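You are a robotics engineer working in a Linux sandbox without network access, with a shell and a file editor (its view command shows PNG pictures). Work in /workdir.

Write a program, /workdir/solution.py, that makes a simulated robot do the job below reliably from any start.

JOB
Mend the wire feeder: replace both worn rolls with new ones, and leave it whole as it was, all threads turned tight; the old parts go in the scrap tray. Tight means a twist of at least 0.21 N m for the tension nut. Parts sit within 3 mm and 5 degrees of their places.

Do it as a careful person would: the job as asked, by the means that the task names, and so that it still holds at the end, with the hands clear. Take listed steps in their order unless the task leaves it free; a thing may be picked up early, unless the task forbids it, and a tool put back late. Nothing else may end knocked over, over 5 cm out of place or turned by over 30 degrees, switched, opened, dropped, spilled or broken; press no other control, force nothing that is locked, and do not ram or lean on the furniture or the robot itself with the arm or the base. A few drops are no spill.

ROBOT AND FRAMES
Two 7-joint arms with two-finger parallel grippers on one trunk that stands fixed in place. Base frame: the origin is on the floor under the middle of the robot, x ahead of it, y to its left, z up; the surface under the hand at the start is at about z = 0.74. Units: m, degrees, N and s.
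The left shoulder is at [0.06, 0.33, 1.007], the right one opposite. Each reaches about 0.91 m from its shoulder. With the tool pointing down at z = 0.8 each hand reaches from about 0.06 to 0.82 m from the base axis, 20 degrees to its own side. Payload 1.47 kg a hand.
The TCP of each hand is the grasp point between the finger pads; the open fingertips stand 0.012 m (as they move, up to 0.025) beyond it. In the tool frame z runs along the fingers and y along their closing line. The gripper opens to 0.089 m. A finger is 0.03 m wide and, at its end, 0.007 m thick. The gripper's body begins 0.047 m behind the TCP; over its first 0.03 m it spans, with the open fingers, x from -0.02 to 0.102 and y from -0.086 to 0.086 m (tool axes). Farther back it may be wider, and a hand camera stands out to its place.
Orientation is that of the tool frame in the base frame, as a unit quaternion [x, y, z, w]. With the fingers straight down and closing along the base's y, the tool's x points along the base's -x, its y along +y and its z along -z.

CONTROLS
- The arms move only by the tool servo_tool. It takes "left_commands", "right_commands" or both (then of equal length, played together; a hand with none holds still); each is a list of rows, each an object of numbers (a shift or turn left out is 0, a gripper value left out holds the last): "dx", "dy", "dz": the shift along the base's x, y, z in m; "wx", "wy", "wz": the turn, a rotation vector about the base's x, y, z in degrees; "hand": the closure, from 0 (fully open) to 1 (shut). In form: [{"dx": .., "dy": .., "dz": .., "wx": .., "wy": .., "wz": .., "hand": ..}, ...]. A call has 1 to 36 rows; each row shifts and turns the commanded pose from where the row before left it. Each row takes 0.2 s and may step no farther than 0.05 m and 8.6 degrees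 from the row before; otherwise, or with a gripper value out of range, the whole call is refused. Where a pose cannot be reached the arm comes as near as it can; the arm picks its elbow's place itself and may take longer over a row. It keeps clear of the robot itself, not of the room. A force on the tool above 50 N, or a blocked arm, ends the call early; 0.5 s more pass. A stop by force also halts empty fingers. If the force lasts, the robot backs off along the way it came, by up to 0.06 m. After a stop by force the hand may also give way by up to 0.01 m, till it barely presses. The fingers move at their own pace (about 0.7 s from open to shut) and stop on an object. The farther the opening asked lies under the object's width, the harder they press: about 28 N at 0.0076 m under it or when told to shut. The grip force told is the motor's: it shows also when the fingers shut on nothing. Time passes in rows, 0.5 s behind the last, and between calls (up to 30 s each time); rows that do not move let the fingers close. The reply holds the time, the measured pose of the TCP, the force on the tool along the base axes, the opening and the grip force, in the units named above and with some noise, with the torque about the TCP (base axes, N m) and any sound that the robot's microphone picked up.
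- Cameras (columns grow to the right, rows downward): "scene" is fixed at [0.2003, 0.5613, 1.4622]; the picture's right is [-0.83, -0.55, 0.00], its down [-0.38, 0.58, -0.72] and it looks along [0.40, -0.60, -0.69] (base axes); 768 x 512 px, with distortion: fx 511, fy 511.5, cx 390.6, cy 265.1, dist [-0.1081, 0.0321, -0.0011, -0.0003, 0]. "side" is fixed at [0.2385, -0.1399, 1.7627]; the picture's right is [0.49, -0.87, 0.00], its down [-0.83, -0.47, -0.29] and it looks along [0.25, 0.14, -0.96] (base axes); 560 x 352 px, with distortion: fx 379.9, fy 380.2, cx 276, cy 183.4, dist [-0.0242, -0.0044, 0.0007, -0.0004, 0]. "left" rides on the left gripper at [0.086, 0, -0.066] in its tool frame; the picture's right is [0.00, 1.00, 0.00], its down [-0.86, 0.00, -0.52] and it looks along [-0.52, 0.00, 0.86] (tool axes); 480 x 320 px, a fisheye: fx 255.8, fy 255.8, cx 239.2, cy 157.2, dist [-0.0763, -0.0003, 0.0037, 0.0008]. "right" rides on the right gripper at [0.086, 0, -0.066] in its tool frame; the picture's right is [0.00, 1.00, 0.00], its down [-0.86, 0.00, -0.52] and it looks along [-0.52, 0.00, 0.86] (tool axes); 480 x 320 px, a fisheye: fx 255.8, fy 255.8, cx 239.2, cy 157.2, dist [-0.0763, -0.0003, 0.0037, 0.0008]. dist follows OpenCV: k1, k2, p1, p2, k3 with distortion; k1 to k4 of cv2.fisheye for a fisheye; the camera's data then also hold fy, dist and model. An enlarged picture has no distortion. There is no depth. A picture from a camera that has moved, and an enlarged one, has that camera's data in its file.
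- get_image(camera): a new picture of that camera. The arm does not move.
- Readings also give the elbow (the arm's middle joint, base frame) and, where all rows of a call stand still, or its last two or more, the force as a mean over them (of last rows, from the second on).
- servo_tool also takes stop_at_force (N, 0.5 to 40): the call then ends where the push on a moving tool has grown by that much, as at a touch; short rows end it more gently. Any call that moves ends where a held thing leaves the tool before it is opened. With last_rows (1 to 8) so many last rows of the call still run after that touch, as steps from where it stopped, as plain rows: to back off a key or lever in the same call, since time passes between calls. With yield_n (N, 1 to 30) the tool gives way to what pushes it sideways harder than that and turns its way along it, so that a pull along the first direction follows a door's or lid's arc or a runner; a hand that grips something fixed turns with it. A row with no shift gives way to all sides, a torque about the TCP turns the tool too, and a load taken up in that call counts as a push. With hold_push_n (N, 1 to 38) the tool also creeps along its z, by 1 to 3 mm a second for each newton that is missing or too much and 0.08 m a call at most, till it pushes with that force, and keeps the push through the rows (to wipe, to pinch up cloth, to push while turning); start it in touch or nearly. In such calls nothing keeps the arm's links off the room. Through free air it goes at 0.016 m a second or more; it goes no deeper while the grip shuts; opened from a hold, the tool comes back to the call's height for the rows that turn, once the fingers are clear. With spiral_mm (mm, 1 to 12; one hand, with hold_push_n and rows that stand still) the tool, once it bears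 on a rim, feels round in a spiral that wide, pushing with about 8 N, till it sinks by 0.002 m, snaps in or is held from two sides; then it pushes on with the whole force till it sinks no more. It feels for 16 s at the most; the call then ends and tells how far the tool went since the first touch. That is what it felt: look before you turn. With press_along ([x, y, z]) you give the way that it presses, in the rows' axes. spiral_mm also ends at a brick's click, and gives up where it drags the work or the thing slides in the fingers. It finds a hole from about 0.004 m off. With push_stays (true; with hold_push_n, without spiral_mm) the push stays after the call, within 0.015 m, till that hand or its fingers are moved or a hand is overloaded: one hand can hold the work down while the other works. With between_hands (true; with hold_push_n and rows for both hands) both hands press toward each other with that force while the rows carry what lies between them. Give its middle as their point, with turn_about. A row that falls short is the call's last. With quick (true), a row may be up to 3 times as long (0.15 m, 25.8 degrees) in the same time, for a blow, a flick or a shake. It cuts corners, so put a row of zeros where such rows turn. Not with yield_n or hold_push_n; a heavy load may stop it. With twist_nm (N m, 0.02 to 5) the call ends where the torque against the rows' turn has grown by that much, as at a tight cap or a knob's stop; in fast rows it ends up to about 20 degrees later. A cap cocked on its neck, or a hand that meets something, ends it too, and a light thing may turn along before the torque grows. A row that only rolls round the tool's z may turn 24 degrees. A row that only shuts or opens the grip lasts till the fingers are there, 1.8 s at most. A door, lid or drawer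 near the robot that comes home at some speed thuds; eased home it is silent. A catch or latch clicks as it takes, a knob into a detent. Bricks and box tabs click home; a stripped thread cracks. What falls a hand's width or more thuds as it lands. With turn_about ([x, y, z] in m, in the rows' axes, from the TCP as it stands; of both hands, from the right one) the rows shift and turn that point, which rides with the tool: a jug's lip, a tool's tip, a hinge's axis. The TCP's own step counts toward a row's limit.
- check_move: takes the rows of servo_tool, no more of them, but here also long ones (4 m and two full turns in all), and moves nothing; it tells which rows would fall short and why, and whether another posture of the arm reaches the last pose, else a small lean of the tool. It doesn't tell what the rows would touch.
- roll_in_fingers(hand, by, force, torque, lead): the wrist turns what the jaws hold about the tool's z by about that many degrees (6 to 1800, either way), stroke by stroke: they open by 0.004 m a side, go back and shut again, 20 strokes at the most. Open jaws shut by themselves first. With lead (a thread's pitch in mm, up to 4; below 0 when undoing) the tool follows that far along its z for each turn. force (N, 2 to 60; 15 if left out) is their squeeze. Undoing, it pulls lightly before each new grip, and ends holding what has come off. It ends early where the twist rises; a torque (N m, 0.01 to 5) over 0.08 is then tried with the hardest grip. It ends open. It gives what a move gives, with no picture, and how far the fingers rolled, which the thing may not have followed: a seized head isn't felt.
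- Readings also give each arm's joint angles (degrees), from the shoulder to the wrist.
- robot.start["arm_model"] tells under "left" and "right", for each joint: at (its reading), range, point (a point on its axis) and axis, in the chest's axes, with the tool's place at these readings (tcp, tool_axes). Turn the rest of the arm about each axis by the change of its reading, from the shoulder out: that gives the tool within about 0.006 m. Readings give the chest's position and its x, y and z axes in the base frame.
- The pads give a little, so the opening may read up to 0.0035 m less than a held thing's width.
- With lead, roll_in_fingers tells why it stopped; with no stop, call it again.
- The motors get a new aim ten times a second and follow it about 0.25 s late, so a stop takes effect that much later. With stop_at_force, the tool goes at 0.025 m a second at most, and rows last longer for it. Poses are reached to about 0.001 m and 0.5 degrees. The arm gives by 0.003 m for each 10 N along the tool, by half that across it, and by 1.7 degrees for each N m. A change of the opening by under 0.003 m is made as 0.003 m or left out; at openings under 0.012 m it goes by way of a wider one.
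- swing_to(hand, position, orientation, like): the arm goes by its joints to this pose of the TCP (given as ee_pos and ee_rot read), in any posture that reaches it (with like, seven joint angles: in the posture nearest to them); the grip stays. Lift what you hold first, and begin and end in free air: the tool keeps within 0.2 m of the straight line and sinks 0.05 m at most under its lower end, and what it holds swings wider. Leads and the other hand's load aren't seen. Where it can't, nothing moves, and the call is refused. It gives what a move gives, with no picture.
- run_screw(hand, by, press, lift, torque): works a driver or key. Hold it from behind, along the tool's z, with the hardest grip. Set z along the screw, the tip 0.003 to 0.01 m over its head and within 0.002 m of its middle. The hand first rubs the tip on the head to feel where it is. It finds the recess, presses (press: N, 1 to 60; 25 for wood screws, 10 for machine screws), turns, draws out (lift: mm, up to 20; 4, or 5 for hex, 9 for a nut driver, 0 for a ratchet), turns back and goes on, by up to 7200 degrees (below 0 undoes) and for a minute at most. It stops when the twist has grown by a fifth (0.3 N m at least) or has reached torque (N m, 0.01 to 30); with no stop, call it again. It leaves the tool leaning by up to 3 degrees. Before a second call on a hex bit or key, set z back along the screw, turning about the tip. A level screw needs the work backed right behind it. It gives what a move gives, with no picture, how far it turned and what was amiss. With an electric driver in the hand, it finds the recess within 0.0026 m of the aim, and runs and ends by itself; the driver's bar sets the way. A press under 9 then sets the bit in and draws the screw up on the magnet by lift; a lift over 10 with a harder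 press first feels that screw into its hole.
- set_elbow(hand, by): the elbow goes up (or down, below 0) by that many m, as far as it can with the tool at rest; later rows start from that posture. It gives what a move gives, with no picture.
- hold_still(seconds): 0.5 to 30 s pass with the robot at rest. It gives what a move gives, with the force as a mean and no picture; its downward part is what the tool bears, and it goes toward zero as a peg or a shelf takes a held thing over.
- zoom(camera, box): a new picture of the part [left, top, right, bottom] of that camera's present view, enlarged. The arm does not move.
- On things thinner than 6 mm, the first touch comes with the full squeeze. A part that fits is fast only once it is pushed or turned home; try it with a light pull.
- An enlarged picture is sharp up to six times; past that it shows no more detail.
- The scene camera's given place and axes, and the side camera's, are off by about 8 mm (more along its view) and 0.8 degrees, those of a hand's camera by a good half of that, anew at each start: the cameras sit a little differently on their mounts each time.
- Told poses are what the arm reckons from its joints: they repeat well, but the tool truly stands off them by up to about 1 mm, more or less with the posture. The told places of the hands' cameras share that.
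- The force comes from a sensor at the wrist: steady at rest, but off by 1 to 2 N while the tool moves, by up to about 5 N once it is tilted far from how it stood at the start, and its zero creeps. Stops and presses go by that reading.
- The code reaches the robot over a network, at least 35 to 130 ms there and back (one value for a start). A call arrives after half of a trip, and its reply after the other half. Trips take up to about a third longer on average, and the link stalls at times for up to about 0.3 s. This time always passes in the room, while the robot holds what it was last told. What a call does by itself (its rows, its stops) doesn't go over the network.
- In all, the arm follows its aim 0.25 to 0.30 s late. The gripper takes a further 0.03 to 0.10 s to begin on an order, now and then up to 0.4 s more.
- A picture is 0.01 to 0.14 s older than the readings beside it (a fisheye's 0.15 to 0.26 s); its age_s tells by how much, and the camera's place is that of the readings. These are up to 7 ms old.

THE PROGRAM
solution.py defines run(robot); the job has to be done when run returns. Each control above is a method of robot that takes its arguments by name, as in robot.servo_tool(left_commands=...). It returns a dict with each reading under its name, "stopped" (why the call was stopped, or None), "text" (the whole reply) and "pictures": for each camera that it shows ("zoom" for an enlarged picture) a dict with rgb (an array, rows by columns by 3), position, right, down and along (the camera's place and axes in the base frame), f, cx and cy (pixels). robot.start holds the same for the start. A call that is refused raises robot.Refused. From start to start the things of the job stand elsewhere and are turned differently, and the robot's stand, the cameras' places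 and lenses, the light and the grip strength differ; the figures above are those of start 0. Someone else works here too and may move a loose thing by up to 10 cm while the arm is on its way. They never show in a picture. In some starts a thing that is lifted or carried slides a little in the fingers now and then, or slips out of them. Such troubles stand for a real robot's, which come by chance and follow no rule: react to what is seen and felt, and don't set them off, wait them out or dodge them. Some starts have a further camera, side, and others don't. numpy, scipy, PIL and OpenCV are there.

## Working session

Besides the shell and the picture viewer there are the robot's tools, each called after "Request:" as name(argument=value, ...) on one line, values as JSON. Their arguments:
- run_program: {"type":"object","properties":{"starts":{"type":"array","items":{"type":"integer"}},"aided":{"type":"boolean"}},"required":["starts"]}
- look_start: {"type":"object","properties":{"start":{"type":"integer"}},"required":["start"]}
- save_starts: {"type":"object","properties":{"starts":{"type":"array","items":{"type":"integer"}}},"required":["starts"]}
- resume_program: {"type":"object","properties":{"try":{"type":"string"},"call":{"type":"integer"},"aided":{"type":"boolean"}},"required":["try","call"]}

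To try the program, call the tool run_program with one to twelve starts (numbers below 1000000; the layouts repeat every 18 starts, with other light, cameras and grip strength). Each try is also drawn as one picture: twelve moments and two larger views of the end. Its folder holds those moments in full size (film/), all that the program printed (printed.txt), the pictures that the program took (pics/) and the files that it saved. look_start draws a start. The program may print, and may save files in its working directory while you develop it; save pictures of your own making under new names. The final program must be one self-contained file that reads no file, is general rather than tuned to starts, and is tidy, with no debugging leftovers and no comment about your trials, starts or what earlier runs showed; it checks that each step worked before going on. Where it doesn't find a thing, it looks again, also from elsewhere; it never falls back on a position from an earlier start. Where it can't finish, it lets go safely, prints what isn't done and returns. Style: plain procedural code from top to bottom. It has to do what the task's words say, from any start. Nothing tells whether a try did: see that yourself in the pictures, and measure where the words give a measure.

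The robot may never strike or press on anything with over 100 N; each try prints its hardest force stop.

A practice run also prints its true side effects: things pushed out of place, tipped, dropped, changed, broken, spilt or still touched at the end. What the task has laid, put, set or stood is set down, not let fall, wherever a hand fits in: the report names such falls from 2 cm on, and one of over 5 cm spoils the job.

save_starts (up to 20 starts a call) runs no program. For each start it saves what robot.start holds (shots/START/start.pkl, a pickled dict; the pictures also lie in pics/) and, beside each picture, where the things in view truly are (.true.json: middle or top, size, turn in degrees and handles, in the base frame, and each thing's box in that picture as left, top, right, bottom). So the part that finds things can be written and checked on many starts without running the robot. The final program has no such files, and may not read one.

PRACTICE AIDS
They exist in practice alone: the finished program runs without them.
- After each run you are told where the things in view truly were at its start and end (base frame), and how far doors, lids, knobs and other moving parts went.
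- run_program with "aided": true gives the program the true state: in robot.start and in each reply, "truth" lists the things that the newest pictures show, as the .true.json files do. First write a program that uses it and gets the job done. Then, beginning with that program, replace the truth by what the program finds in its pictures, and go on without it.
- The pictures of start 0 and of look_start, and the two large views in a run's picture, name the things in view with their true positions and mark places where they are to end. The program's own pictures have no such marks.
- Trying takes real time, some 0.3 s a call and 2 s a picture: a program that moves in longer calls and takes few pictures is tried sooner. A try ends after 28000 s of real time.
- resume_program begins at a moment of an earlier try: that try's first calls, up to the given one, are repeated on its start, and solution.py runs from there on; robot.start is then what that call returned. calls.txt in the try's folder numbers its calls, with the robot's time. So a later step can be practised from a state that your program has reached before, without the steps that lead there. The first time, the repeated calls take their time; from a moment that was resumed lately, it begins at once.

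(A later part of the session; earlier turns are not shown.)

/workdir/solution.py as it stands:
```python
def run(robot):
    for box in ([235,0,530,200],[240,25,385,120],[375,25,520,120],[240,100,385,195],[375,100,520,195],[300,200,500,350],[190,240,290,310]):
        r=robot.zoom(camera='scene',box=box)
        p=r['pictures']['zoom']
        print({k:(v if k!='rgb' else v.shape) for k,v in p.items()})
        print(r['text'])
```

Request:
run_program(starts=[8], aided=true)

```text
start 8: the program ran to its end; ended at 0 s after 7 calls; force stops 0; side effects: none; picture: runs/002_start8/film.png
truly, at the start (base frame, m): new roll middle [0.584, 0.122, 0.747], turned -117.0 degrees; new roll middle [0.554, 0.205, 0.747], turned -29.0 degrees; pressure bridge middle [0.531, -0.1, 0.821], turned -90.0 degrees; roll cap middle [0.515, -0.06, 0.817], turned -90.0 degrees; roll cap middle [0.515, -0.14, 0.817], turned -90.0 degrees; tension nut middle [0.507, -0.008, 0.844], turned -90.0 degrees; tension nut middle [0.507, -0.192, 0.844], turned -90.0 degrees; worn roll middle [0.515, -0.06, 0.801], turned -90.0 degrees; worn roll middle [0.515, -0.14, 0.801], turned -90.0 degrees; scrap top [0.568, -0.323, 0.744], turned -79.0 degrees; leaflet middle [0.808, -0.09, 0.873], turned -100.0 degrees
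truly, at the end (base frame, m): new roll middle [0.584, 0.122, 0.747], turned -117.0 degrees; new roll middle [0.554, 0.205, 0.747], turned -29.0 degrees; pressure bridge middle [0.531, -0.1, 0.821], turned -90.0 degrees; roll cap middle [0.515, -0.06, 0.817], turned -90.0 degrees; roll cap middle [0.515, -0.14, 0.817], turned -90.0 degrees; tension nut middle [0.507, -0.008, 0.844], turned -90.0 degrees; tension nut middle [0.507, -0.192, 0.844], turned -90.0 degrees; worn roll middle [0.515, -0.06, 0.801], turned -90.0 degrees; worn roll middle [0.515, -0.14, 0.801], turned -90.0 degrees; scrap top [0.568, -0.323, 0.744], turned -79.0 degrees; leaflet middle [0.808, -0.09, 0.873], turned -100.0 degrees
{'position': array([ 0.1785, -0.0489,  1.7055]), 'right': array([-0.0875, -0.9962,  0.    ]), 'down': array([-0.9206,  0.0808, -0.3821]), 'along': array([ 0.3807, -0.0334, -0.9241]), 'f': 1583.0, 'cx': 404.6, 'cy': 673.7, 'age_s': 0.034, 'rgb': (512, 768, 3)}
2.49 times; it has an f, cx and cy of its own
{'position': array([ 0.1785, -0.0489,  1.7055]), 'right': array([-0.0875, -0.9962,  0.    ]), 'down': array([-0.9206,  0.0808, -0.3821]), 'along': array([ 0.3807, -0.0334, -0.9241]), 'f': 3295.1, 'cx': 795.9, 'cy': 1265.6, 'age_s': 0.027, 'rgb': (512, 768, 3)}
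5.18 times; it has an f, cx and cy of its own
{'position': array([ 0.1785, -0.0489,  1.7055]), 'right': array([-0.0875, -0.9962,  0.    ]), 'down': array([-0.9206,  0.0808, -0.3821]), 'along': array([ 0.3807, -0.0334, -0.9241]), 'f': 3303.9, 'cx': 82.6, 'cy': 1267.7, 'age_s': 0.031, 'rgb': (512, 768, 3)}
5.19 times; it has an f, cx and cy of its own
{'position': array([ 0.1785, -0.0489,  1.7055]), 'right': array([-0.0875, -0.9962,  0.    ]), 'down': array([-0.9206,  0.0808, -0.3821]), 'along': array([ 0.3807, -0.0334, -0.9241]), 'f': 3329.5, 'cx': 797.3, 'cy': 875.7, 'age_s': 0.014, 'rgb': (512, 768, 3)}
5.23 times; it has an f, cx and cy of its own
{'position': array([ 0.1785, -0.0489,  1.7055]), 'right': array([-0.0875, -0.9962,  0.    ]), 'down': array([-0.9206,  0.0808, -0.3821]), 'along': array([ 0.3807, -0.0334, -0.9241]), 'f': 3335.5, 'cx': 82.1, 'cy': 876.3, 'age_s': 0.041, 'rgb': (512, 768, 3)}
5.24 times; it has an f, cx and cy of its own
{'position': array([ 0.1785, -0.0489,  1.7055]), 'right': array([-0.0875, -0.9962,  0.    ]), 'down': array([-0.9206,  0.0808, -0.3821]), 'along': array([ 0.3807, -0.0334, -0.9241]), 'f': 2164.2, 'cx': 351.6, 'cy': 221.8, 'age_s': 0.024, 'rgb': (512, 768, 3)}
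3.40 times; it has an f, cx and cy of its own
{'position': array([ 0.1785, -0.0489,  1.7055]), 'right': array([-0.0875, -0.9962,  0.    ]), 'down': array([-0.9206,  0.0808, -0.3821]), 'along': array([ 0.3807, -0.0334, -0.9241]), 'f': 4609.9, 'cx': 1483.4, 'cy': 182.6, 'age_s': 0.041, 'rgb': (512, 768, 3)}
7.24 times; it has an f, cx and cy of its own
```

```bash
cd /workdir; ls -R runs/002_start8; python3 -c "
from PIL import Image
import glob
fs=sorted(glob.glob('runs/002_start8/pics/*zoom*.png'))
im=Image.new('RGB',(1536,1024))
for i,f in enumerate(fs[1:5]): im.paste(Image.open(f),((i%2)*768,(i//2)*512))
im.save('/tmp/a.png')
im=Image.new('RGB',(1536,512))
for i,f in enumerate(fs[5:7]): im.paste(Image.open(f),((i%2)*768,(i//2)*512))
im.save('/tmp/b.png')
"
```

```text
runs/002_start8:
calls.txt
film
film.png
pics
printed.txt
solution.py

runs/002_start8/film:
00_0s.png
01_0s.png
02_0s.png
03_0s.png
04_0s.png
05_0s.png
06_0s.png
07_0s.png
08_0s.png
09_0s.png
10_0s.png
11_0s.png

runs/002_start8/pics:
000_left.json
000_left.png
000_right.json
000_right.png
000_scene.json
000_scene.png
000_side.json
000_side.png
001_zoom.json
001_zoom.png
002_zoom.json
002_zoom.png
003_zoom.json
003_zoom.png
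004_zoom.json
004_zoom.png
005_zoom.json
005_zoom.png
006_zoom.json
006_zoom.png
007_zoom.json
007_zoom.png
```

View /tmp/a.png

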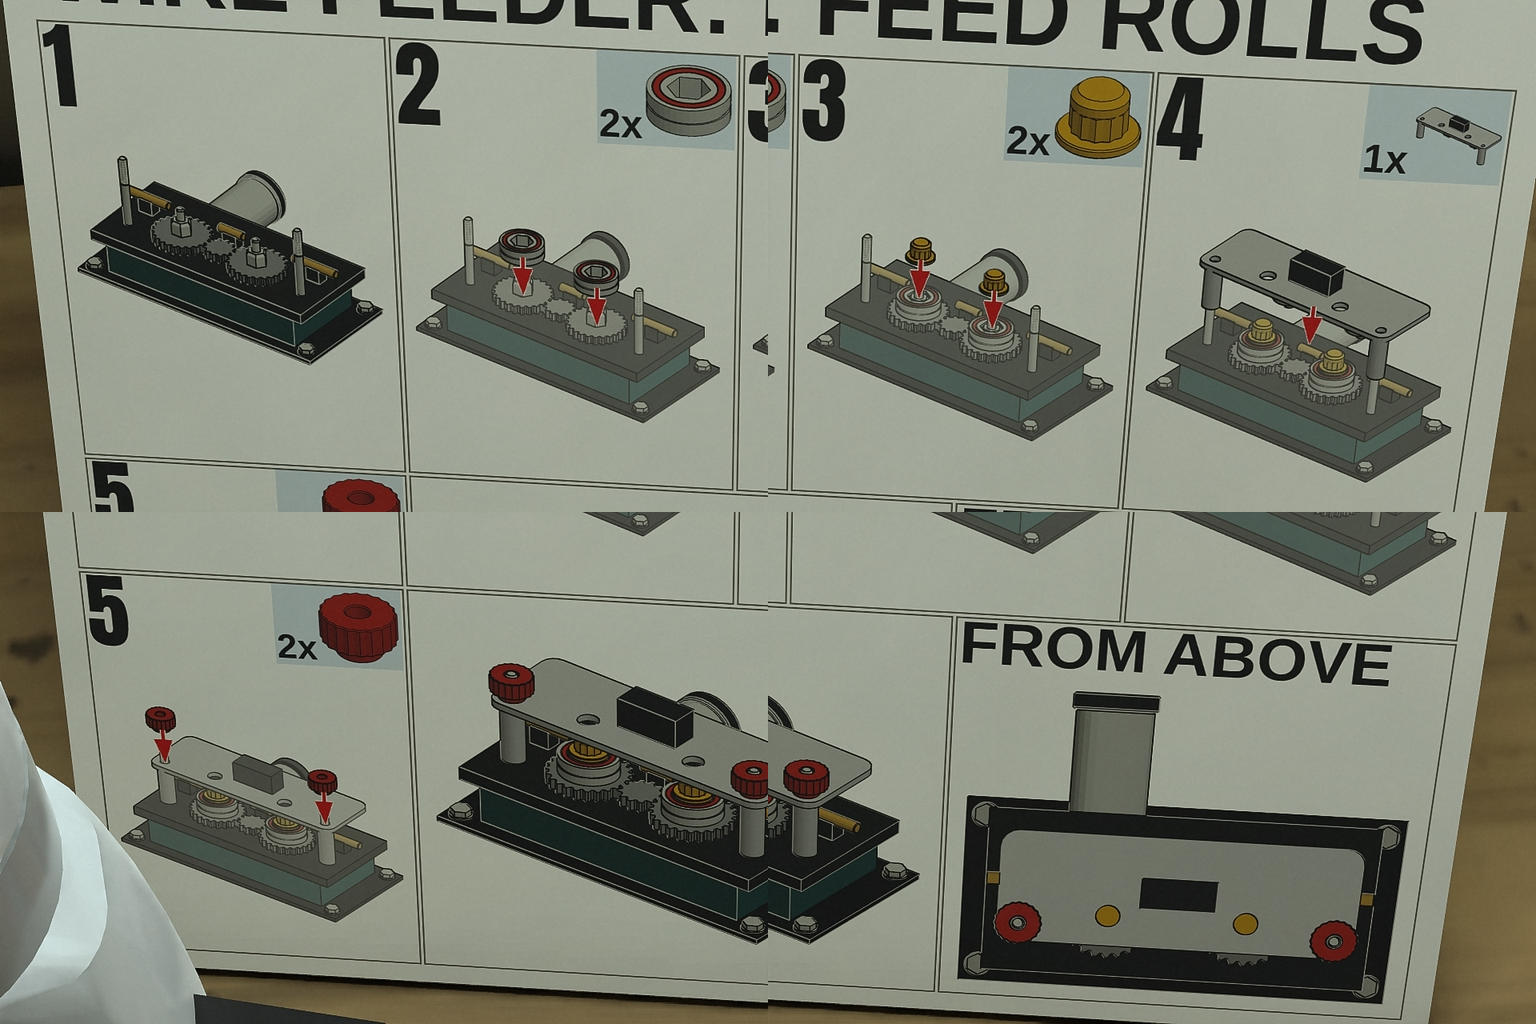

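View /tmp/b.png

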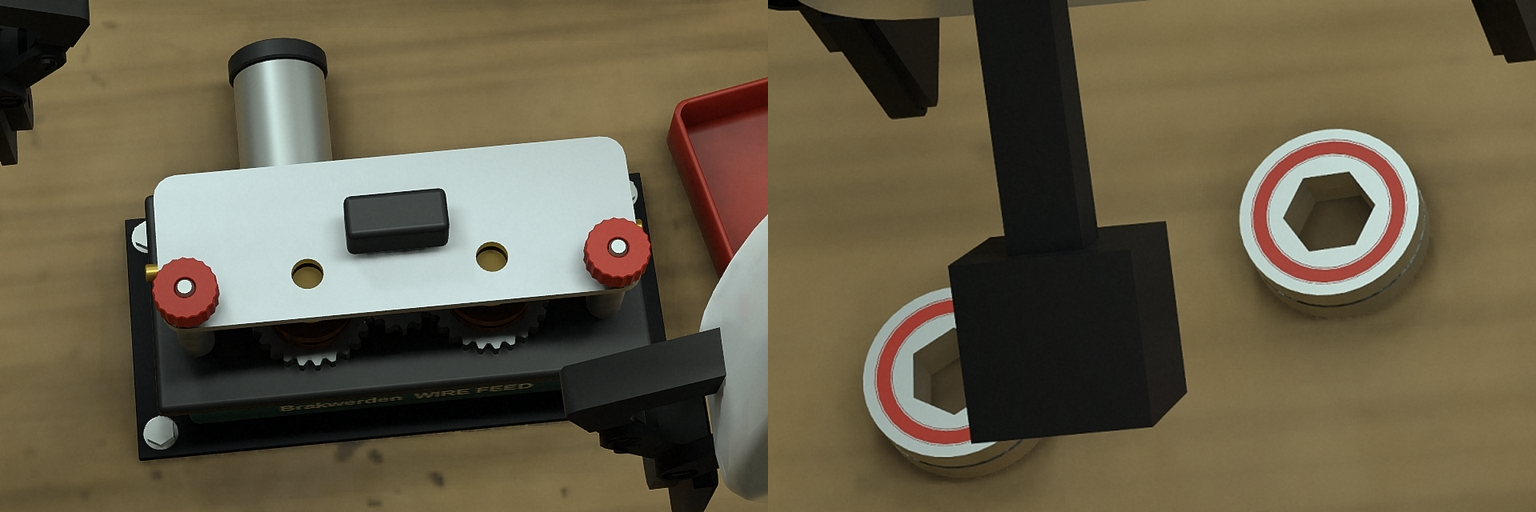

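```bash
cd /workdir; cat > lib0.py <<'E'
import time, math
import numpy as np
from scipy.spatial.transform import Rotation as Rot
DOWN=Rot.from_quat([0,1,0,0])
S={}
def init(robot):
    S['robot']=robot; S['last']=robot.start
def note(r):
    if 'left_ee_pos' in r or 'right_ee_pos' in r:
        S['last']={**S['last'],**r}
    return r
def pos(h): return np.array(S['last'][h+'_ee_pos'],float)
def rot(h): return Rot.from_quat(S['last'][h+'_ee_rot'])
def down(yaw=0,pitch=0): return Rot.from_euler('z',yaw,degrees=True)*Rot.from_euler('y',pitch,degrees=True)*DOWN
def rows_to(h,p,R=None,grip=None,step=0.04,turn=8.0):
    d=np.array(p,float)-pos(h)
    w=np.zeros(3) if R is None else (R*rot(h).inv()).as_rotvec(degrees=True)
    n=max(1,math.ceil(np.linalg.norm(d)/step),math.ceil(np.linalg.norm(w)/turn))
    row=dict(zip(('dx','dy','dz','wx','wy','wz'),map(float,np.r_[d,w]/n)))
    if grip is not None: row['hand']=grip
    return [dict(row) for _ in range(n)]
def servo(h,rows,**k):
    for i in range(0,len(rows),36):
        r=note(S['robot'].servo_tool(**{h+'_commands':rows[i:i+36]},**k))
        if r['stopped']: break
    return r
def go(h,p,R=None,grip=None,step=0.04,**k):
    return servo(h,rows_to(h,p,R,grip,step),**k)
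def gapcmd(g): return float(np.clip(1-g/0.089,0,1))
def show(h,tag=''):
    r=S['last']
    e=(rot(h)*DOWN.inv()).as_euler('xyz',degrees=True)
    print(f"{tag} t={r['time']} p={np.round(pos(h),4)} e={np.round(e,1)} F={r[h+'_wrist_force']} T={r[h+'_torque']} gap={r[h+'_finger_gap']} g={r[h+'_grasp_force']} stop={r.get('stopped')}")
def things(r,name): return [t for t in r['truth'] if t['name']==name]
E
cat > body.py <<'E'
def run(robot):
    init(robot)
    print(type(robot.start['truth']), str(robot.start['truth'])[:600])
    r=go('right',[0.35,-0.35,1.05],down())
    print(r['text'],list(r['pictures']),list(r.keys()))
    r=go('left',[0.52,-0.05,0.93],down())
    print(r['text'],list(r['pictures']))
    r=robot.get_image(camera='left'); print(r['text'],list(r.keys()))
    r=robot.zoom(camera='left',box=[60,60,420,300]); print(r['text'])
    r=go('left',[0.53,-0.05,0.86],down(0,-35))
    show('left')
    r=robot.zoom(camera='left',box=[60,20,420,260]); print(r['text'])
    r=go('left',[0.50,0.0,0.95],down())
    for tgt in ([0.665,-0.04,0.80],[0.665,-0.04,0.85],[0.681,0.0,0.93],[0.657,-0.092,0.85]):
        d=np.array(tgt)-pos('left')
        r=robot.check_move(left_commands=[dict(dx=d[0],dy=d[1],dz=d[2])]); print(tgt,r)
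E
cat lib0.py body.py > solution.py
```

```text
(no output)
```

Request:
run_program(starts=[0], aided=true)

```text
start 0: the program ran to its end; ended at 7 s after 11 calls; force stops 0; side effects: none; picture: runs/003_start0/film.png
truly, at the start (base frame, m): new roll middle [0.434, -0.05, 0.747], turned -115.0 degrees; new roll middle [0.433, 0.267, 0.747], turned -46.0 degrees; pressure bridge middle [0.581, -0.05, 0.821], turned -90.0 degrees; roll cap middle [0.565, -0.01, 0.817], turned -90.0 degrees; roll cap middle [0.565, -0.09, 0.817], turned -90.0 degrees; tension nut middle [0.557, 0.042, 0.844], turned -90.0 degrees; tension nut middle [0.557, -0.142, 0.844], turned -90.0 degrees; worn roll middle [0.565, -0.01, 0.801], turned -90.0 degrees; worn roll middle [0.565, -0.09, 0.801], turned -90.0 degrees; scrap top [0.501, -0.328, 0.744], turned -67.0 degrees; scrap tray middle [0.501, -0.328, 0.757], turned -67.0 degrees; leaflet middle [0.838, -0.03, 0.873], turned -104.0 degrees
truly, at the end (base frame, m): new roll middle [0.434, -0.05, 0.747], turned -115.0 degrees; new roll middle [0.433, 0.267, 0.747], turned -46.0 degrees; pressure bridge middle [0.581, -0.05, 0.821], turned -90.0 degrees; roll cap middle [0.565, -0.01, 0.817], turned -90.0 degrees; roll cap middle [0.565, -0.09, 0.817], turned -90.0 degrees; tension nut middle [0.557, 0.042, 0.844], turned -90.0 degrees; tension nut middle [0.557, -0.142, 0.844], turned -90.0 degrees; worn roll middle [0.565, -0.01, 0.801], turned -90.0 degrees; worn roll middle [0.565, -0.09, 0.801], turned -90.0 degrees; scrap top [0.501, -0.328, 0.744], turned -67.0 degrees; scrap tray middle [0.501, -0.328, 0.757], turned -67.0 degrees; leaflet middle [0.838, -0.03, 0.873], turned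 -104.0 degrees
yaw': -67.0}, {'name': 'scrap tray', 'centre': [0.501, -0.328, 0.757], 'size': [0.15, 0.11, 0.035], 'yaw': -67.0, 'tilt': 0, 'foot_top_z': [0.74, 0.775]}, {'name': 'leaflet', 'centre': [0.838, -0.03, 0.873], 'size': [0.42, 0.193, 0.265], 'yaw': -104.0, 'tilt': 0, 'foot_top_z': [0.74, 1.005]}], 'pictures': {}}
[0.657, -0.092, 0.85] {'stopped': None, 'text': 'left hand would fall short: row 1 (row 1: the arm is stretched; short by 0.015 m and 0.0 degrees; no clear posture reaches the last pose from here; it does with the tool turned by [-11.0, -11.0, 0.0] degrees about the base axes)', 'left hand would fall short': 'row 1 (row 1: the arm is stretched; short by 0.015 m and 0.0 degrees; no clear posture reaches the last pose from here; it does with the tool turned by [-11.0, -11.0, 0.0] degrees about the base axes)', 'truth': [{'name': 'new roll', 'centre': [0.434, -0.05, 0.747], 'size': [0.039, 0.04, 0.014], 'yaw': -115.0, 'tilt': 0, 'foot_top_z': [0.74, 0.754]}, {'name': 'new roll', 'centre': [0.433, 0.267, 0.747], 'size': [0.039, 0.04, 0.014], 'yaw': -46.0, 'tilt': 0, 'foot_top_z': [0.74, 0.754]}, {'name': 'pressure bridge', 'centre': [0.581, -0.05, 0.821], 'size': [0.208, 0.072, 0.071], 'yaw': -90.0, 'tilt': 0, 'foot_top_z': [0.786, 0.857]}, {'name': 'roll cap', 'centre': [0.565, -0.01, 0.817], 'size': [0.026, 0.026, 0.017], 'yaw': -90.0, 'tilt': 0, 'foot_top_z': [0.808, 0.825]}, {'name': 'roll cap', 'centre': [0.565, -0.09, 0.817], 'size': [0.026, 0.026, 0.017], 'yaw': -90.0, 'tilt': 0, 'foot_top_z': [0.808, 0.825]}, {'name': 'tension nut', 'centre': [0.557, 0.042, 0.844], 'size': [0.028, 0.028, 0.018], 'yaw': -90.0, 'tilt': 0, 'foot_top_z': [0.835, 0.853]}, {'name': 'tension nut', 'centre': [0.557, -0.142, 0.844], 'size': [0.028, 0.028, 0.018], 'yaw': -90.0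, 'tilt': 0, 'foot_top_z': [0.835, 0.853]}, {'name': 'worn roll', 'centre': [0.565, -0.01, 0.801], 'size': [0.039, 0.04, 0.014], 'yaw': -90.0, 'tilt': 0, 'foot_top_z': [0.794, 0.808]}, {'name': 'worn roll', 'centre': [0.565, -0.09, 0.801], 'size': [0.039, 0.04, 0.014], 'yaw': -90.0, 'tilt': 0, 'foot_top_z': [0.794, 0.808]}, {'name': 'scrap', 'top': [0.501, -0.328, 0.744], 'size': [0.144, 0.104], 'yaw': -67.0}, {'name': 'scrap tray', 'centre': [0.501, -0.328, 0.757], 'size': [0.15, 0.11, 0.035], 'yaw': -67.0, 'tilt': 0, 'foot_top_z': [0.74, 0.775]}, {'name': 'leaflet', 'centre': [0.838, -0.03, 0.873], 'size': [0.42, 0.193, 0.265], 'yaw': -104.0, 'tilt': 0, 'foot_top_z': [0.74, 1.005]}], 'pictures': {}}
```

```bash
cd /workdir; cut -c1-330 runs/003_start0/printed.txt | grep -v "chest\|elbow"; cat runs/003_start0/calls.txt | cut -c1-200; ls runs/003_start0/pics
```

```text
<class 'list'> [{'name': 'new roll', 'centre': [0.434, -0.05, 0.747], 'size': [0.039, 0.04, 0.014], 'yaw': -115.0, 'tilt': 0, 'foot_top_z': [0.74, 0.754]}, {'name': 'new roll', 'centre': [0.433, 0.267, 0.747], 'size': [0.039, 0.04, 0.014], 'yaw': -46.0, 'tilt': 0, 'foot_top_z': [0.74, 0.754]}, {'name': 'pressure bridge', 'centre
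time: 1.6
left_ee_pos: [0.4566, 0.0735, 1.0457]
left_ee_rot: [0.0, 1.0, 0.0, -0.001]
left_wrist_force: [-0.1, -0.2, 0.0]
left_torque: [0.02, -0.01, 0.0]
left_finger_gap: 0.089
left_grasp_force: 0.0
left_joint angles: [29.7, -1.3, 3.1, 105.4, 0.1, 76.0, -147.2]
right_ee_pos: [0.3497, -0.3497, 1.05]
right_ee_rot: [-0.001, 1.0, -0.001, 0.001]
right_wrist_force: [-0.1, 0.0, -0.1]
right_torque: [0.0, -0.03, 0.01]
right_finger_gap: 0.089
right_grasp_force: 0.1
right_joint angles: [62.5, -57.4, -40.3, 133.3, -33.3, 95.6, -145.8]
right joints allow a turn about the tool's z of: [360.0, -80.0]
time: 3.4
left_ee_pos: [0.5199, -0.0494, 0.9296]
left_ee_rot: [0.0, 1.0, 0.002, -0.002]
left_wrist_force: [0.0, -0.3, -0.3]
left_torque: [0.04, -0.01, 0.0]
left_finger_gap: 0.089
left_grasp_force: 0.1
left_joint angles: [34.3, 26.5, 6.5, 87.8, -3.2, 66.2, -138.6]
right_ee_pos: [0.3495, -0.3495, 1.05]
right_ee_rot: [-0.001, 1.0, -0.002, 0.001]
right_wrist_force: [0.0, 0.0, 0.6]
right_torque: [0.01, -0.01, 0.01]
right_finger_gap: 0.089
right_grasp_force: 0.1
right_joint angles: [62.5, -57.4, -40.3, 133.3, -33.3, 95.6, -145.8]
left joints allow a turn about the tool's z of: [40.0, -340.0]
taken ['stopped', 'text', 'taken', 'truth', 'pictures']
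0.83 times; it has an f, cx and cy of its own
 t=5.1 p=[ 0.5304 -0.0504  0.8611] e=[ -0.2 -35.3  -0.2] F=[-0.1, -0.3, 0.2] T=[0.01, 0.01, 0.01] gap=0.089 g=0.1 stop=None
0.85 times; it has an f, cx and cy of its own
[0.665, -0.04, 0.8] {'stopped': None, 'text': 'every row is in reach', 'every row is in reach': '', 'truth': [{'name': 'new roll', 'centre': [0.434, -0.05, 0.747], 'size': [0.039, 0.04, 0.014], 'yaw': -115.0, 'tilt': 0, 'foot_top_z': [0.74, 0.754]}, {'name': 'new roll', 'centre': [0.433, 0.267, 0.747], 'size': [0.039, 0.04, 0.01
[0.665, -0.04, 0.85] {'stopped': None, 'text': 'every row is in reach', 'every row is in reach': '', 'truth': [{'name': 'new roll', 'centre': [0.434, -0.05, 0.747], 'size': [0.039, 0.04, 0.014], 'yaw': -115.0, 'tilt': 0, 'foot_top_z': [0.74, 0.754]}, {'name': 'new roll', 'centre': [0.433, 0.267, 0.747], 'size': [0.039, 0.04, 0.0
[0.681, 0.0, 0.93] {'stopped': None, 'text': 'every row is in reach', 'every row is in reach': '', 'truth': [{'name': 'new roll', 'centre': [0.434, -0.05, 0.747], 'size': [0.039, 0.04, 0.014], 'yaw': -115.0, 'tilt': 0, 'foot_top_z': [0.74, 0.754]}, {'name': 'new roll', 'centre': [0.433, 0.267, 0.747], 'size': [0.039, 0.04, 0.014
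[0.657, -0.092, 0.85] {'stopped': None, 'text': 'left hand would fall short: row 1 (row 1: the arm is stretched; short by 0.015 m and 0.0 degrees; no clear posture reaches the last pose from here; it does with the tool turned by [-11.0, -11.0, 0.0] degrees about the base axes)', 'left hand would fall short': 'row 1 (row 1: the a
1 1.6 s servo_tool
2 3.4 s servo_tool
3 3.4 s get_image
4 3.5 s zoom
5 5.1 s servo_tool
6 5.1 s zoom
7 6.9 s servo_tool
8 7.0 s check_move
9 7.0 s check_move
10 7.0 s check_move
11 7.1 s check_move
000_left.json
000_left.png
000_right.json
000_right.png
000_scene.json
000_scene.png
000_side.json
000_side.png
003_left.json
003_left.png
004_zoom.json
004_zoom.png
007_zoom.json
007_zoom.png
```

```bash
cd /workdir; cat > mont.py <<'E'
import sys
from PIL import Image, ImageDraw
# mont.py out cols scale files...
out,cols,sc=sys.argv[1],int(sys.argv[2]),float(sys.argv[3]); fs=sys.argv[4:]
ims=[Image.open(f).convert('RGB') for f in fs]
w=int(max(i.width for i in ims)*sc); h=int(max(i.height for i in ims)*sc)
im=Image.new('RGB',(w*cols,h*((len(ims)+cols-1)//cols)))
for k,(i,f) in enumerate(zip(ims,fs)):
    s=min(w/i.width,h/i.height)
    j=i.resize((int(i.width*s),int(i.height*s)),Image.LANCZOS)
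    ImageDraw.Draw(j).text((2,2),f.split('/')[-1],fill=(0,255,0))
    im.paste(j,((k%cols)*w,(k//cols)*h))
im.save(out)
E
python3 mont.py /tmp/a.png 3 1 runs/003_start0/pics/00{3_left,4_zoom,7_zoom}.png; cat runs/003_start0/pics/004_zoom.json; python3 -c "
from PIL import Image; print(Image.open('runs/003_start0/pics/004_zoom.png').size)"
```

```text
{"position": [0.4336, -0.0493, 0.9979], "right": [0.0011, 1.0, 0.0028], "down": [0.8571, -0.0024, 0.5151], "along": [0.5151, 0.0018, -0.8571], "f": 212.9, "cx": 237.8, "cy": 201.4, "age_s": 0.203}(480, 480)
```

View /tmp/a.png

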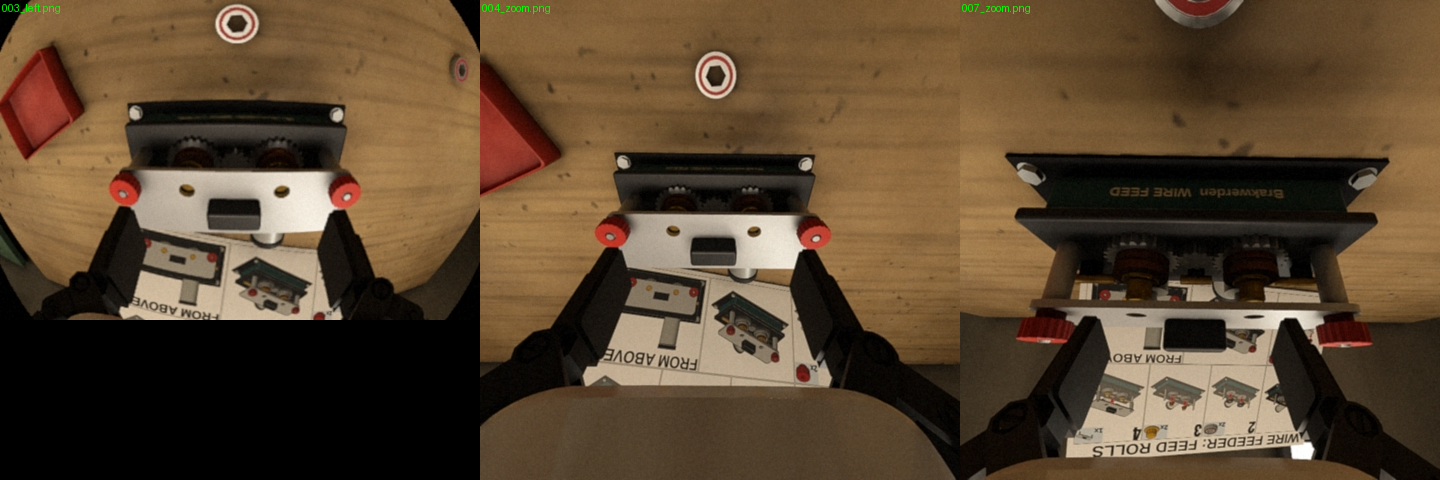

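```bash
cd /workdir; cat > body.py <<'E'
def txt(r):
    skip=('chest','elbow','_ee_','wrist_force','_torque','finger_gap','grasp_force','time:','joint angles')
    print('   |',' | '.join(l for l in r['text'].split('\n') if not any(s in l for s in skip)), '| keys', [k for k in r if not any(s in k+':' for s in skip)])
def run(robot):
    init(robot)
    r=go('right',[0.35,-0.35,1.05],down())
    go('left',[0.45,0.14,0.80],down())
    for c in (0.2,0.4,0.5,0.6,0.7,0.8,0.9):
        r=servo('left',[dict(hand=c)]); show('left',f'c={c}')
    for c in (0.7,0.55):
        servo('left',[dict(hand=c)])
        go('left',[0.45,0.14,0.772],down())
        r=servo('left',[dict(dz=-0.001)]*15,stop_at_force=3); show('left','touch'); txt(r)
        r=note(robot.hold_still(seconds=0.5)); show('left','hold')
        go('left',[0.45,0.14,0.80],down())
    go('left',[0.45,0.14,0.92],down(),grip=0.45)
    go('left',[0.557,0.042,0.90],down()); show('left')
    go('left',[0.557,0.042,0.8625],down(),step=0.01); show('left')
    robot.zoom(camera='left',box=[160,160,320,320])
    r=servo('left',[dict(hand=0.8)]); show('left','grip'); txt(r)
    robot.zoom(camera='left',box=[160,160,320,320])
    for k in range(4):
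        r=note(robot.roll_in_fingers(hand='left',by=-360,force=30,lead=-1.25)); show('left','roll'); txt(r)
        r=robot.zoom(camera='left',box=[160,160,320,320])
        print(things(r,'tension nut'))
E
cat lib0.py body.py > solution.py
```

```text
(no output)
```

Request:
run_program(starts=[0], aided=true)

```text
start 0: the program ran to its end; ended at 165 s after 33 calls; force stops 0; side effects: none; picture: runs/004_start0/film.png
truly, at the start (base frame, m): new roll middle [0.434, -0.05, 0.747], turned -115.0 degrees; new roll middle [0.433, 0.267, 0.747], turned -46.0 degrees; pressure bridge middle [0.581, -0.05, 0.821], turned -90.0 degrees; roll cap middle [0.565, -0.01, 0.817], turned -90.0 degrees; roll cap middle [0.565, -0.09, 0.817], turned -90.0 degrees; tension nut middle [0.557, 0.042, 0.844], turned -90.0 degrees; tension nut middle [0.557, -0.142, 0.844], turned -90.0 degrees; worn roll middle [0.565, -0.01, 0.801], turned -90.0 degrees; worn roll middle [0.565, -0.09, 0.801], turned -90.0 degrees; scrap top [0.501, -0.328, 0.744], turned -67.0 degrees; scrap tray middle [0.501, -0.328, 0.757], turned -67.0 degrees; leaflet middle [0.838, -0.03, 0.873], turned -104.0 degrees
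truly, at the end (base frame, m): new roll middle [0.434, -0.05, 0.747], turned -115.0 degrees; new roll middle [0.433, 0.267, 0.747], turned -46.0 degrees; pressure bridge middle [0.581, -0.05, 0.821], turned -90.0 degrees; roll cap middle [0.565, -0.01, 0.817], turned -90.0 degrees; roll cap middle [0.565, -0.09, 0.817], turned -90.0 degrees; tension nut middle [0.557, 0.042, 0.849], turned -90.0 degrees; tension nut middle [0.557, -0.142, 0.844], turned -90.0 degrees; worn roll middle [0.565, -0.01, 0.801], turned -90.0 degrees; worn roll middle [0.565, -0.09, 0.801], turned -90.0 degrees; scrap top [0.501, -0.328, 0.744], turned -67.0 degrees; leaflet middle [0.838, -0.03, 0.873], turned -104.0 degrees; scrap tray middle [0.501, -0.328, 0.757], turned -67.0 degrees

   | left_mean force: [-0.05, -0.21, 0.09] | right_mean force: [-0.08, -0.45, 0.44] | fingers rolled: -360.0 | strokes: 3 | keys ['stopped', 'text', 'left_mean force', 'right_mean force', 'fingers rolled', 'strokes', 'truth', 'pictures']
[{'name': 'tension nut', 'centre': [0.557, 0.042, 0.845], 'size': [0.028, 0.028, 0.018], 'yaw': -90.0, 'tilt': 0, 'foot_top_z': [0.836, 0.854]}, {'name': 'tension nut', 'centre': [0.557, -0.142, 0.844], 'size': [0.028, 0.028, 0.018], 'yaw': -90.0, 'tilt': 0, 'foot_top_z': [0.835, 0.853]}]
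roll t=91.2 p=[0.5563 0.0422 0.8675] e=[ -0.8   0.3 179.5] F=[-0.2, -0.3, 0.3] T=[0.04, -0.03, -0.01] gap=0.0419 g=0.1 stop=None
   | left_mean force: [-0.35, -0.31, 0.37] | right_mean force: [-0.01, -0.12, 0.24] | fingers rolled: -360.0 | strokes: 4 | keys ['stopped', 'text', 'left_mean force', 'right_mean force', 'fingers rolled', 'strokes', 'truth', 'pictures']
[{'name': 'tension nut', 'centre': [0.557, 0.042, 0.846], 'size': [0.028, 0.028, 0.018], 'yaw': -90.0, 'tilt': 0, 'foot_top_z': [0.837, 0.855]}, {'name': 'tension nut', 'centre': [0.557, -0.142, 0.844], 'size': [0.028, 0.028, 0.018], 'yaw': -90.0, 'tilt': 0, 'foot_top_z': [0.835, 0.853]}]
roll t=128.1 p=[0.5569 0.042  0.8686] e=[  -1.6    0.5 -179.9] F=[-0.3, -0.3, 0.5] T=[0.05, -0.05, 0.0] gap=0.0419 g=0.0 stop=None
   | left_mean force: [-0.35, -0.3, 0.41] | right_mean force: [0.3, -0.11, -0.02] | fingers rolled: -360.0 | strokes: 4 | keys ['stopped', 'text', 'left_mean force', 'right_mean force', 'fingers rolled', 'strokes', 'truth', 'pictures']
[{'name': 'tension nut', 'centre': [0.557, 0.042, 0.848], 'size': [0.028, 0.028, 0.018], 'yaw': -90.0, 'tilt': 0, 'foot_top_z': [0.839, 0.857]}, {'name': 'tension nut', 'centre': [0.557, -0.142, 0.844], 'size': [0.028, 0.028, 0.018], 'yaw': -90.0, 'tilt': 0, 'foot_top_z': [0.835, 0.853]}]
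roll t=165.4 p=[0.5561 0.0418 0.8699] e=[  -2.3    0.5 -179.7] F=[-0.5, -0.4, 0.5] T=[0.06, -0.08, 0.0] gap=0.0419 g=0.0 stop=None
   | left_mean force: [-0.53, -0.49, 0.48] | right_mean force: [0.34, -0.12, 0.04] | fingers rolled: -360.0 | strokes: 4 | keys ['stopped', 'text', 'left_mean force', 'right_mean force', 'fingers rolled', 'strokes', 'truth', 'pictures']
[{'name': 'tension nut', 'centre': [0.557, 0.042, 0.849], 'size': [0.028, 0.028, 0.018], 'yaw': -90.0, 'tilt': 0, 'foot_top_z': [0.84, 0.858]}, {'name': 'tension nut', 'centre': [0.557, -0.142, 0.844], 'size': [0.028, 0.028, 0.018], 'yaw': -90.0, 'tilt': 0, 'foot_top_z': [0.835, 0.853]}]
```

```bash
cd /workdir; cut -c1-250 runs/004_start0/printed.txt | head -24; python3 mont.py /tmp/a.png 3 0.8 runs/004_start0/pics/*zoom.png; cat runs/004_start0/pics/0*zoom.json | head -c 300
```

```text
c=0.2 t=4.6 p=[0.4504 0.14   0.8   ] e=[0.1 0.2 0. ] F=[-0.1, -0.2, 0.2] T=[0.03, -0.01, 0.0] gap=0.0707 g=0.1 stop=None
c=0.4 t=5.6 p=[0.4506 0.1397 0.8   ] e=[0.1 0.2 0. ] F=[-0.2, -0.2, 0.1] T=[0.03, -0.03, 0.0] gap=0.0528 g=0.0 stop=None
c=0.5 t=6.6 p=[0.4506 0.1398 0.8   ] e=[0.1 0.2 0. ] F=[0.0, -0.3, 0.1] T=[0.04, -0.01, 0.0] gap=0.0448 g=0.0 stop=None
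c=0.6 t=7.6 p=[0.4506 0.1398 0.8   ] e=[0.1 0.2 0. ] F=[-0.1, -0.3, 0.1] T=[0.04, -0.02, 0.0] gap=0.0358 g=0.0 stop=None
c=0.7 t=8.6 p=[0.4506 0.1398 0.8   ] e=[0.1 0.2 0. ] F=[-0.2, -0.2, 0.1] T=[0.02, -0.03, 0.0] gap=0.0269 g=0.1 stop=None
c=0.8 t=9.7 p=[0.4506 0.1398 0.8   ] e=[0.1 0.2 0. ] F=[-0.1, -0.3, 0.1] T=[0.05, -0.01, 0.0] gap=0.0179 g=0.0 stop=None
c=0.9 t=10.7 p=[0.4506 0.1398 0.8   ] e=[0.1 0.2 0. ] F=[-0.1, -0.3, 0.0] T=[0.03, -0.02, 0.0] gap=0.008 g=0.1 stop=None
touch t=15.1 p=[0.4502 0.1407 0.7646] e=[ 0.  -0.3  0. ] F=[0.0, -0.1, 0.3] T=[0.01, 0.0, 0.0] gap=0.0269 g=0.0 stop=stopped in row 10 (left hand): the force on the tool changed by as much as was asked; the commanded pose now lies on the row's line, 
   | left joints allow a turn about the tool's z of: [60.0, -360.0] | stopped in row 10 (left hand): the force on the tool changed by as much as was asked; the commanded pose now lies on the row's line, as far along as the tool got | keys ['stopped',
hold t=16.2 p=[0.4502 0.1406 0.7646] e=[-0.1 -0.3  0. ] F=[0.0, -0.1, 0.4] T=[0.03, 0.01, 0.0] gap=0.0269 g=0.1 stop=None
touch t=21.7 p=[0.4503 0.1398 0.7634] e=[0.  0.2 0. ] F=[0.0, 0.0, 0.1] T=[0.0, 0.0, -0.01] gap=0.04 g=0.1 stop=stopped in row 12 (left hand): the force on the tool changed by as much as was asked; the commanded pose now lies on the row's line, as fa
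   | left joints allow a turn about the tool's z of: [60.0, -360.0] | stopped in row 12 (left hand): the force on the tool changed by as much as was asked; the commanded pose now lies on the row's line, as far along as the tool got | keys ['stopped',
hold t=22.7 p=[0.4504 0.1397 0.7634] e=[0.  0.1 0. ] F=[0.0, 0.0, 0.1] T=[0.02, 0.0, 0.0] gap=0.04 g=0.0 stop=None
 t=26.4 p=[0.5577 0.0413 0.8986] e=[-0.2  0.5  0.1] F=[-0.2, -0.3, 0.1] T=[0.04, -0.04, -0.01] gap=0.0486 g=0.1 stop=None
 t=28.0 p=[0.5565 0.0424 0.8632] e=[-0.1 -0.2 -0.3] F=[0.0, -0.2, 0.0] T=[0.02, 0.0, 0.0] gap=0.0486 g=0.0 stop=None
grip t=29.3 p=[0.5566 0.0424 0.8634] e=[ 0.  -0.2 -0.3] F=[0.3, -0.2, 0.1] T=[0.04, 0.01, 0.01] gap=0.0282 g=25.1 stop=None
   | left_mean force: [0.08, -0.14, 0.21] | right_mean force: [0.1, -0.34, 0.46] | left joints allow a turn about the tool's z of: [30.0, -360.0] | keys ['stopped', 'text', 'left_mean force', 'right_mean force', "left joints allow a turn about the to
roll t=54.1 p=[0.5565 0.0424 0.865 ] e=[ -0.6   0.3 179.9] F=[-0.1, -0.2, 0.2] T=[0.02, -0.01, 0.0] gap=0.0419 g=0.0 stop=None
   | left_mean force: [-0.05, -0.21, 0.09] | right_mean force: [-0.08, -0.45, 0.44] | fingers rolled: -360.0 | strokes: 3 | keys ['stopped', 'text', 'left_mean force', 'right_mean force', 'fingers rolled', 'strokes', 'truth', 'pictures']
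[{'name': 'tension nut', 'centre': [0.557, 0.042, 0.845], 'size': [0.028, 0.028, 0.018], 'yaw': -90.0, 'tilt': 0, 'foot_top_z': [0.836, 0.854]}, {'name': 'tension nut', 'centre': [0.557, -0.142, 0.844], 'size': [0.028, 0.028, 0.018], 'yaw': -90.0, 't
roll t=91.2 p=[0.5563 0.0422 0.8675] e=[ -0.8   0.3 179.5] F=[-0.2, -0.3, 0.3] T=[0.04, -0.03, -0.01] gap=0.0419 g=0.1 stop=None
   | left_mean force: [-0.35, -0.31, 0.37] | right_mean force: [-0.01, -0.12, 0.24] | fingers rolled: -360.0 | strokes: 4 | keys ['stopped', 'text', 'left_mean force', 'right_mean force', 'fingers rolled', 'strokes', 'truth', 'pictures']
[{'name': 'tension nut', 'centre': [0.557, 0.042, 0.846], 'size': [0.028, 0.028, 0.018], 'yaw': -90.0, 'tilt': 0, 'foot_top_z': [0.837, 0.855]}, {'name': 'tension nut', 'centre': [0.557, -0.142, 0.844], 'size': [0.028, 0.028, 0.018], 'yaw': -90.0, 't
roll t=128.1 p=[0.5569 0.042  0.8686] e=[  -1.6    0.5 -179.9] F=[-0.3, -0.3, 0.5] T=[0.05, -0.05, 0.0] gap=0.0419 g=0.0 stop=None
{"position": [0.4691, 0.0434, 0.9301], "right": [0.0085, 1.0, -0.0009], "down": [0.8536, -0.0067, 0.5208], "along": [0.5207, -0.0052, -0.8537], "f": 593.3, "cx": 237.1, "cy": -6.7, "age_s": 0.192}{"position": [0.4692, 0.0433, 0.9302], "right": [0.0082, 1.0, 0.0005], "down": [0.8536, -0.0073, 0.5208]
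```

View /tmp/a.png

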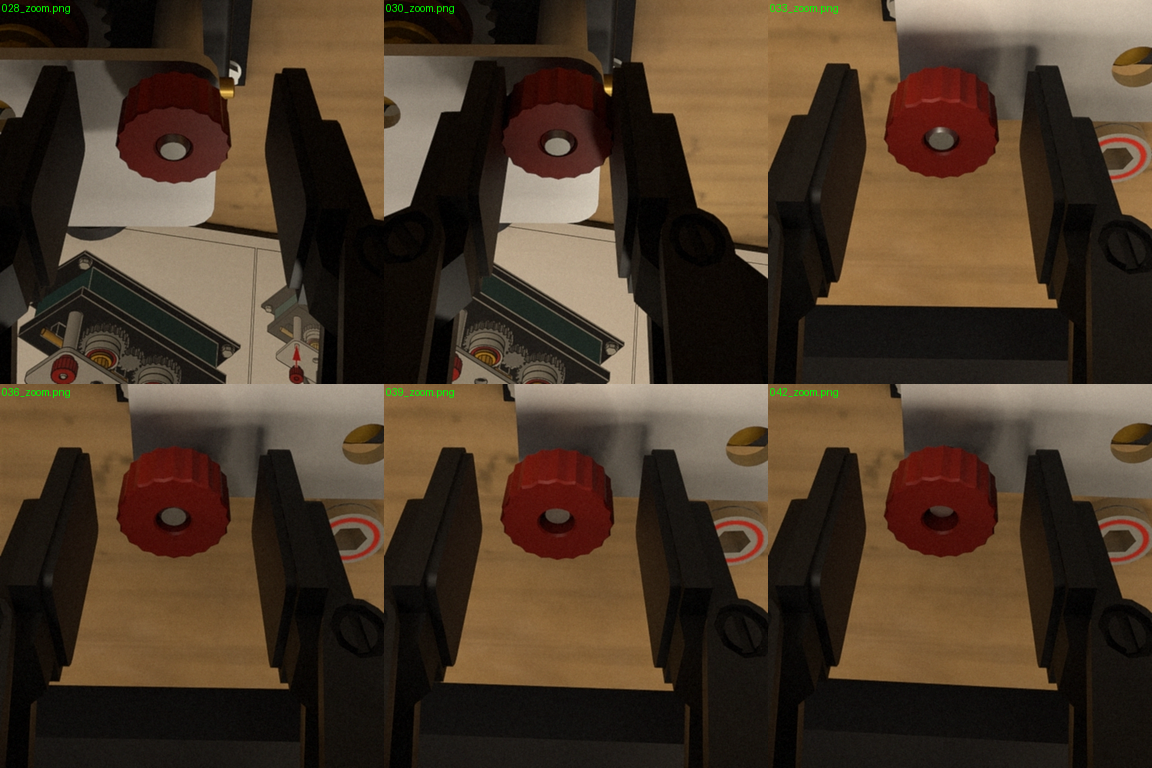

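```bash
cd /workdir; cat >> lib0.py <<'E'
def txt(r):
    skip=('chest','elbow','_ee_','wrist_force','_torque','finger_gap','grasp_force','time:','joint angles','mean force')
    print('   |',' | '.join(l for l in r['text'].split('\n') if not any(s in l for s in skip)))
def settle(h,p,R,n=4,tol=0.0002):
    for i in range(n):
        if np.linalg.norm(pos(h)-p)<tol and (R*rot(h).inv()).magnitude()<np.radians(0.2): break
        go(h,p,R)
def near(r,name,p):
    ts=things(r,name)
    return min(ts,key=lambda t:np.linalg.norm(np.array(t['centre'][:2])-p[:2])) if ts else None
E
cat > body.py <<'E'
def run(robot):
    init(robot)
    h='left'
    r=go('right',[0.35,-0.35,1.05],down())
    go(h,[0.557,0.042,0.90],down(),grip=0.5); show(h)
    for k in range(3):
        note(robot.hold_still(seconds=0.5)); show(h,'hold')
    for k in range(4):
        servo(h,[dict(dz=-0.0003)]); show(h,'-.3z')
    for k in range(4):
        servo(h,[dict(dx=0.0003)]); show(h,'+.3x')
    for k in range(4):
        servo(h,[dict(dx=-0.0003)]); show(h,'-.3x')
    for k in range(4):
        go(h,[0.557,0.042,0.8625],down(),step=0.01); show(h,'go')
    print(S['last']['left_joint angles'])
    r=servo(h,[dict(hand=0.8)]); show(h,'grip'); txt(r)
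    for k in range(4):
        r=servo(h,[dict(wz=1.0)]*2); show(h,'twist')
    r=note(robot.roll_in_fingers(hand=h,by=-1800,force=30,lead=-1.25)); show(h,'roll'); txt(r)
    for k in range(3):
        if S['last']['left_grasp_force']>3: break
        r=note(robot.roll_in_fingers(hand=h,by=-1800,force=30,lead=-1.25)); show(h,'roll'); txt(r)
    r=robot.zoom(camera='left',box=[160,160,320,320])
    print(things(r,'tension nut'))
E
cat lib0.py body.py > solution.py
```

```text
(no output)
```

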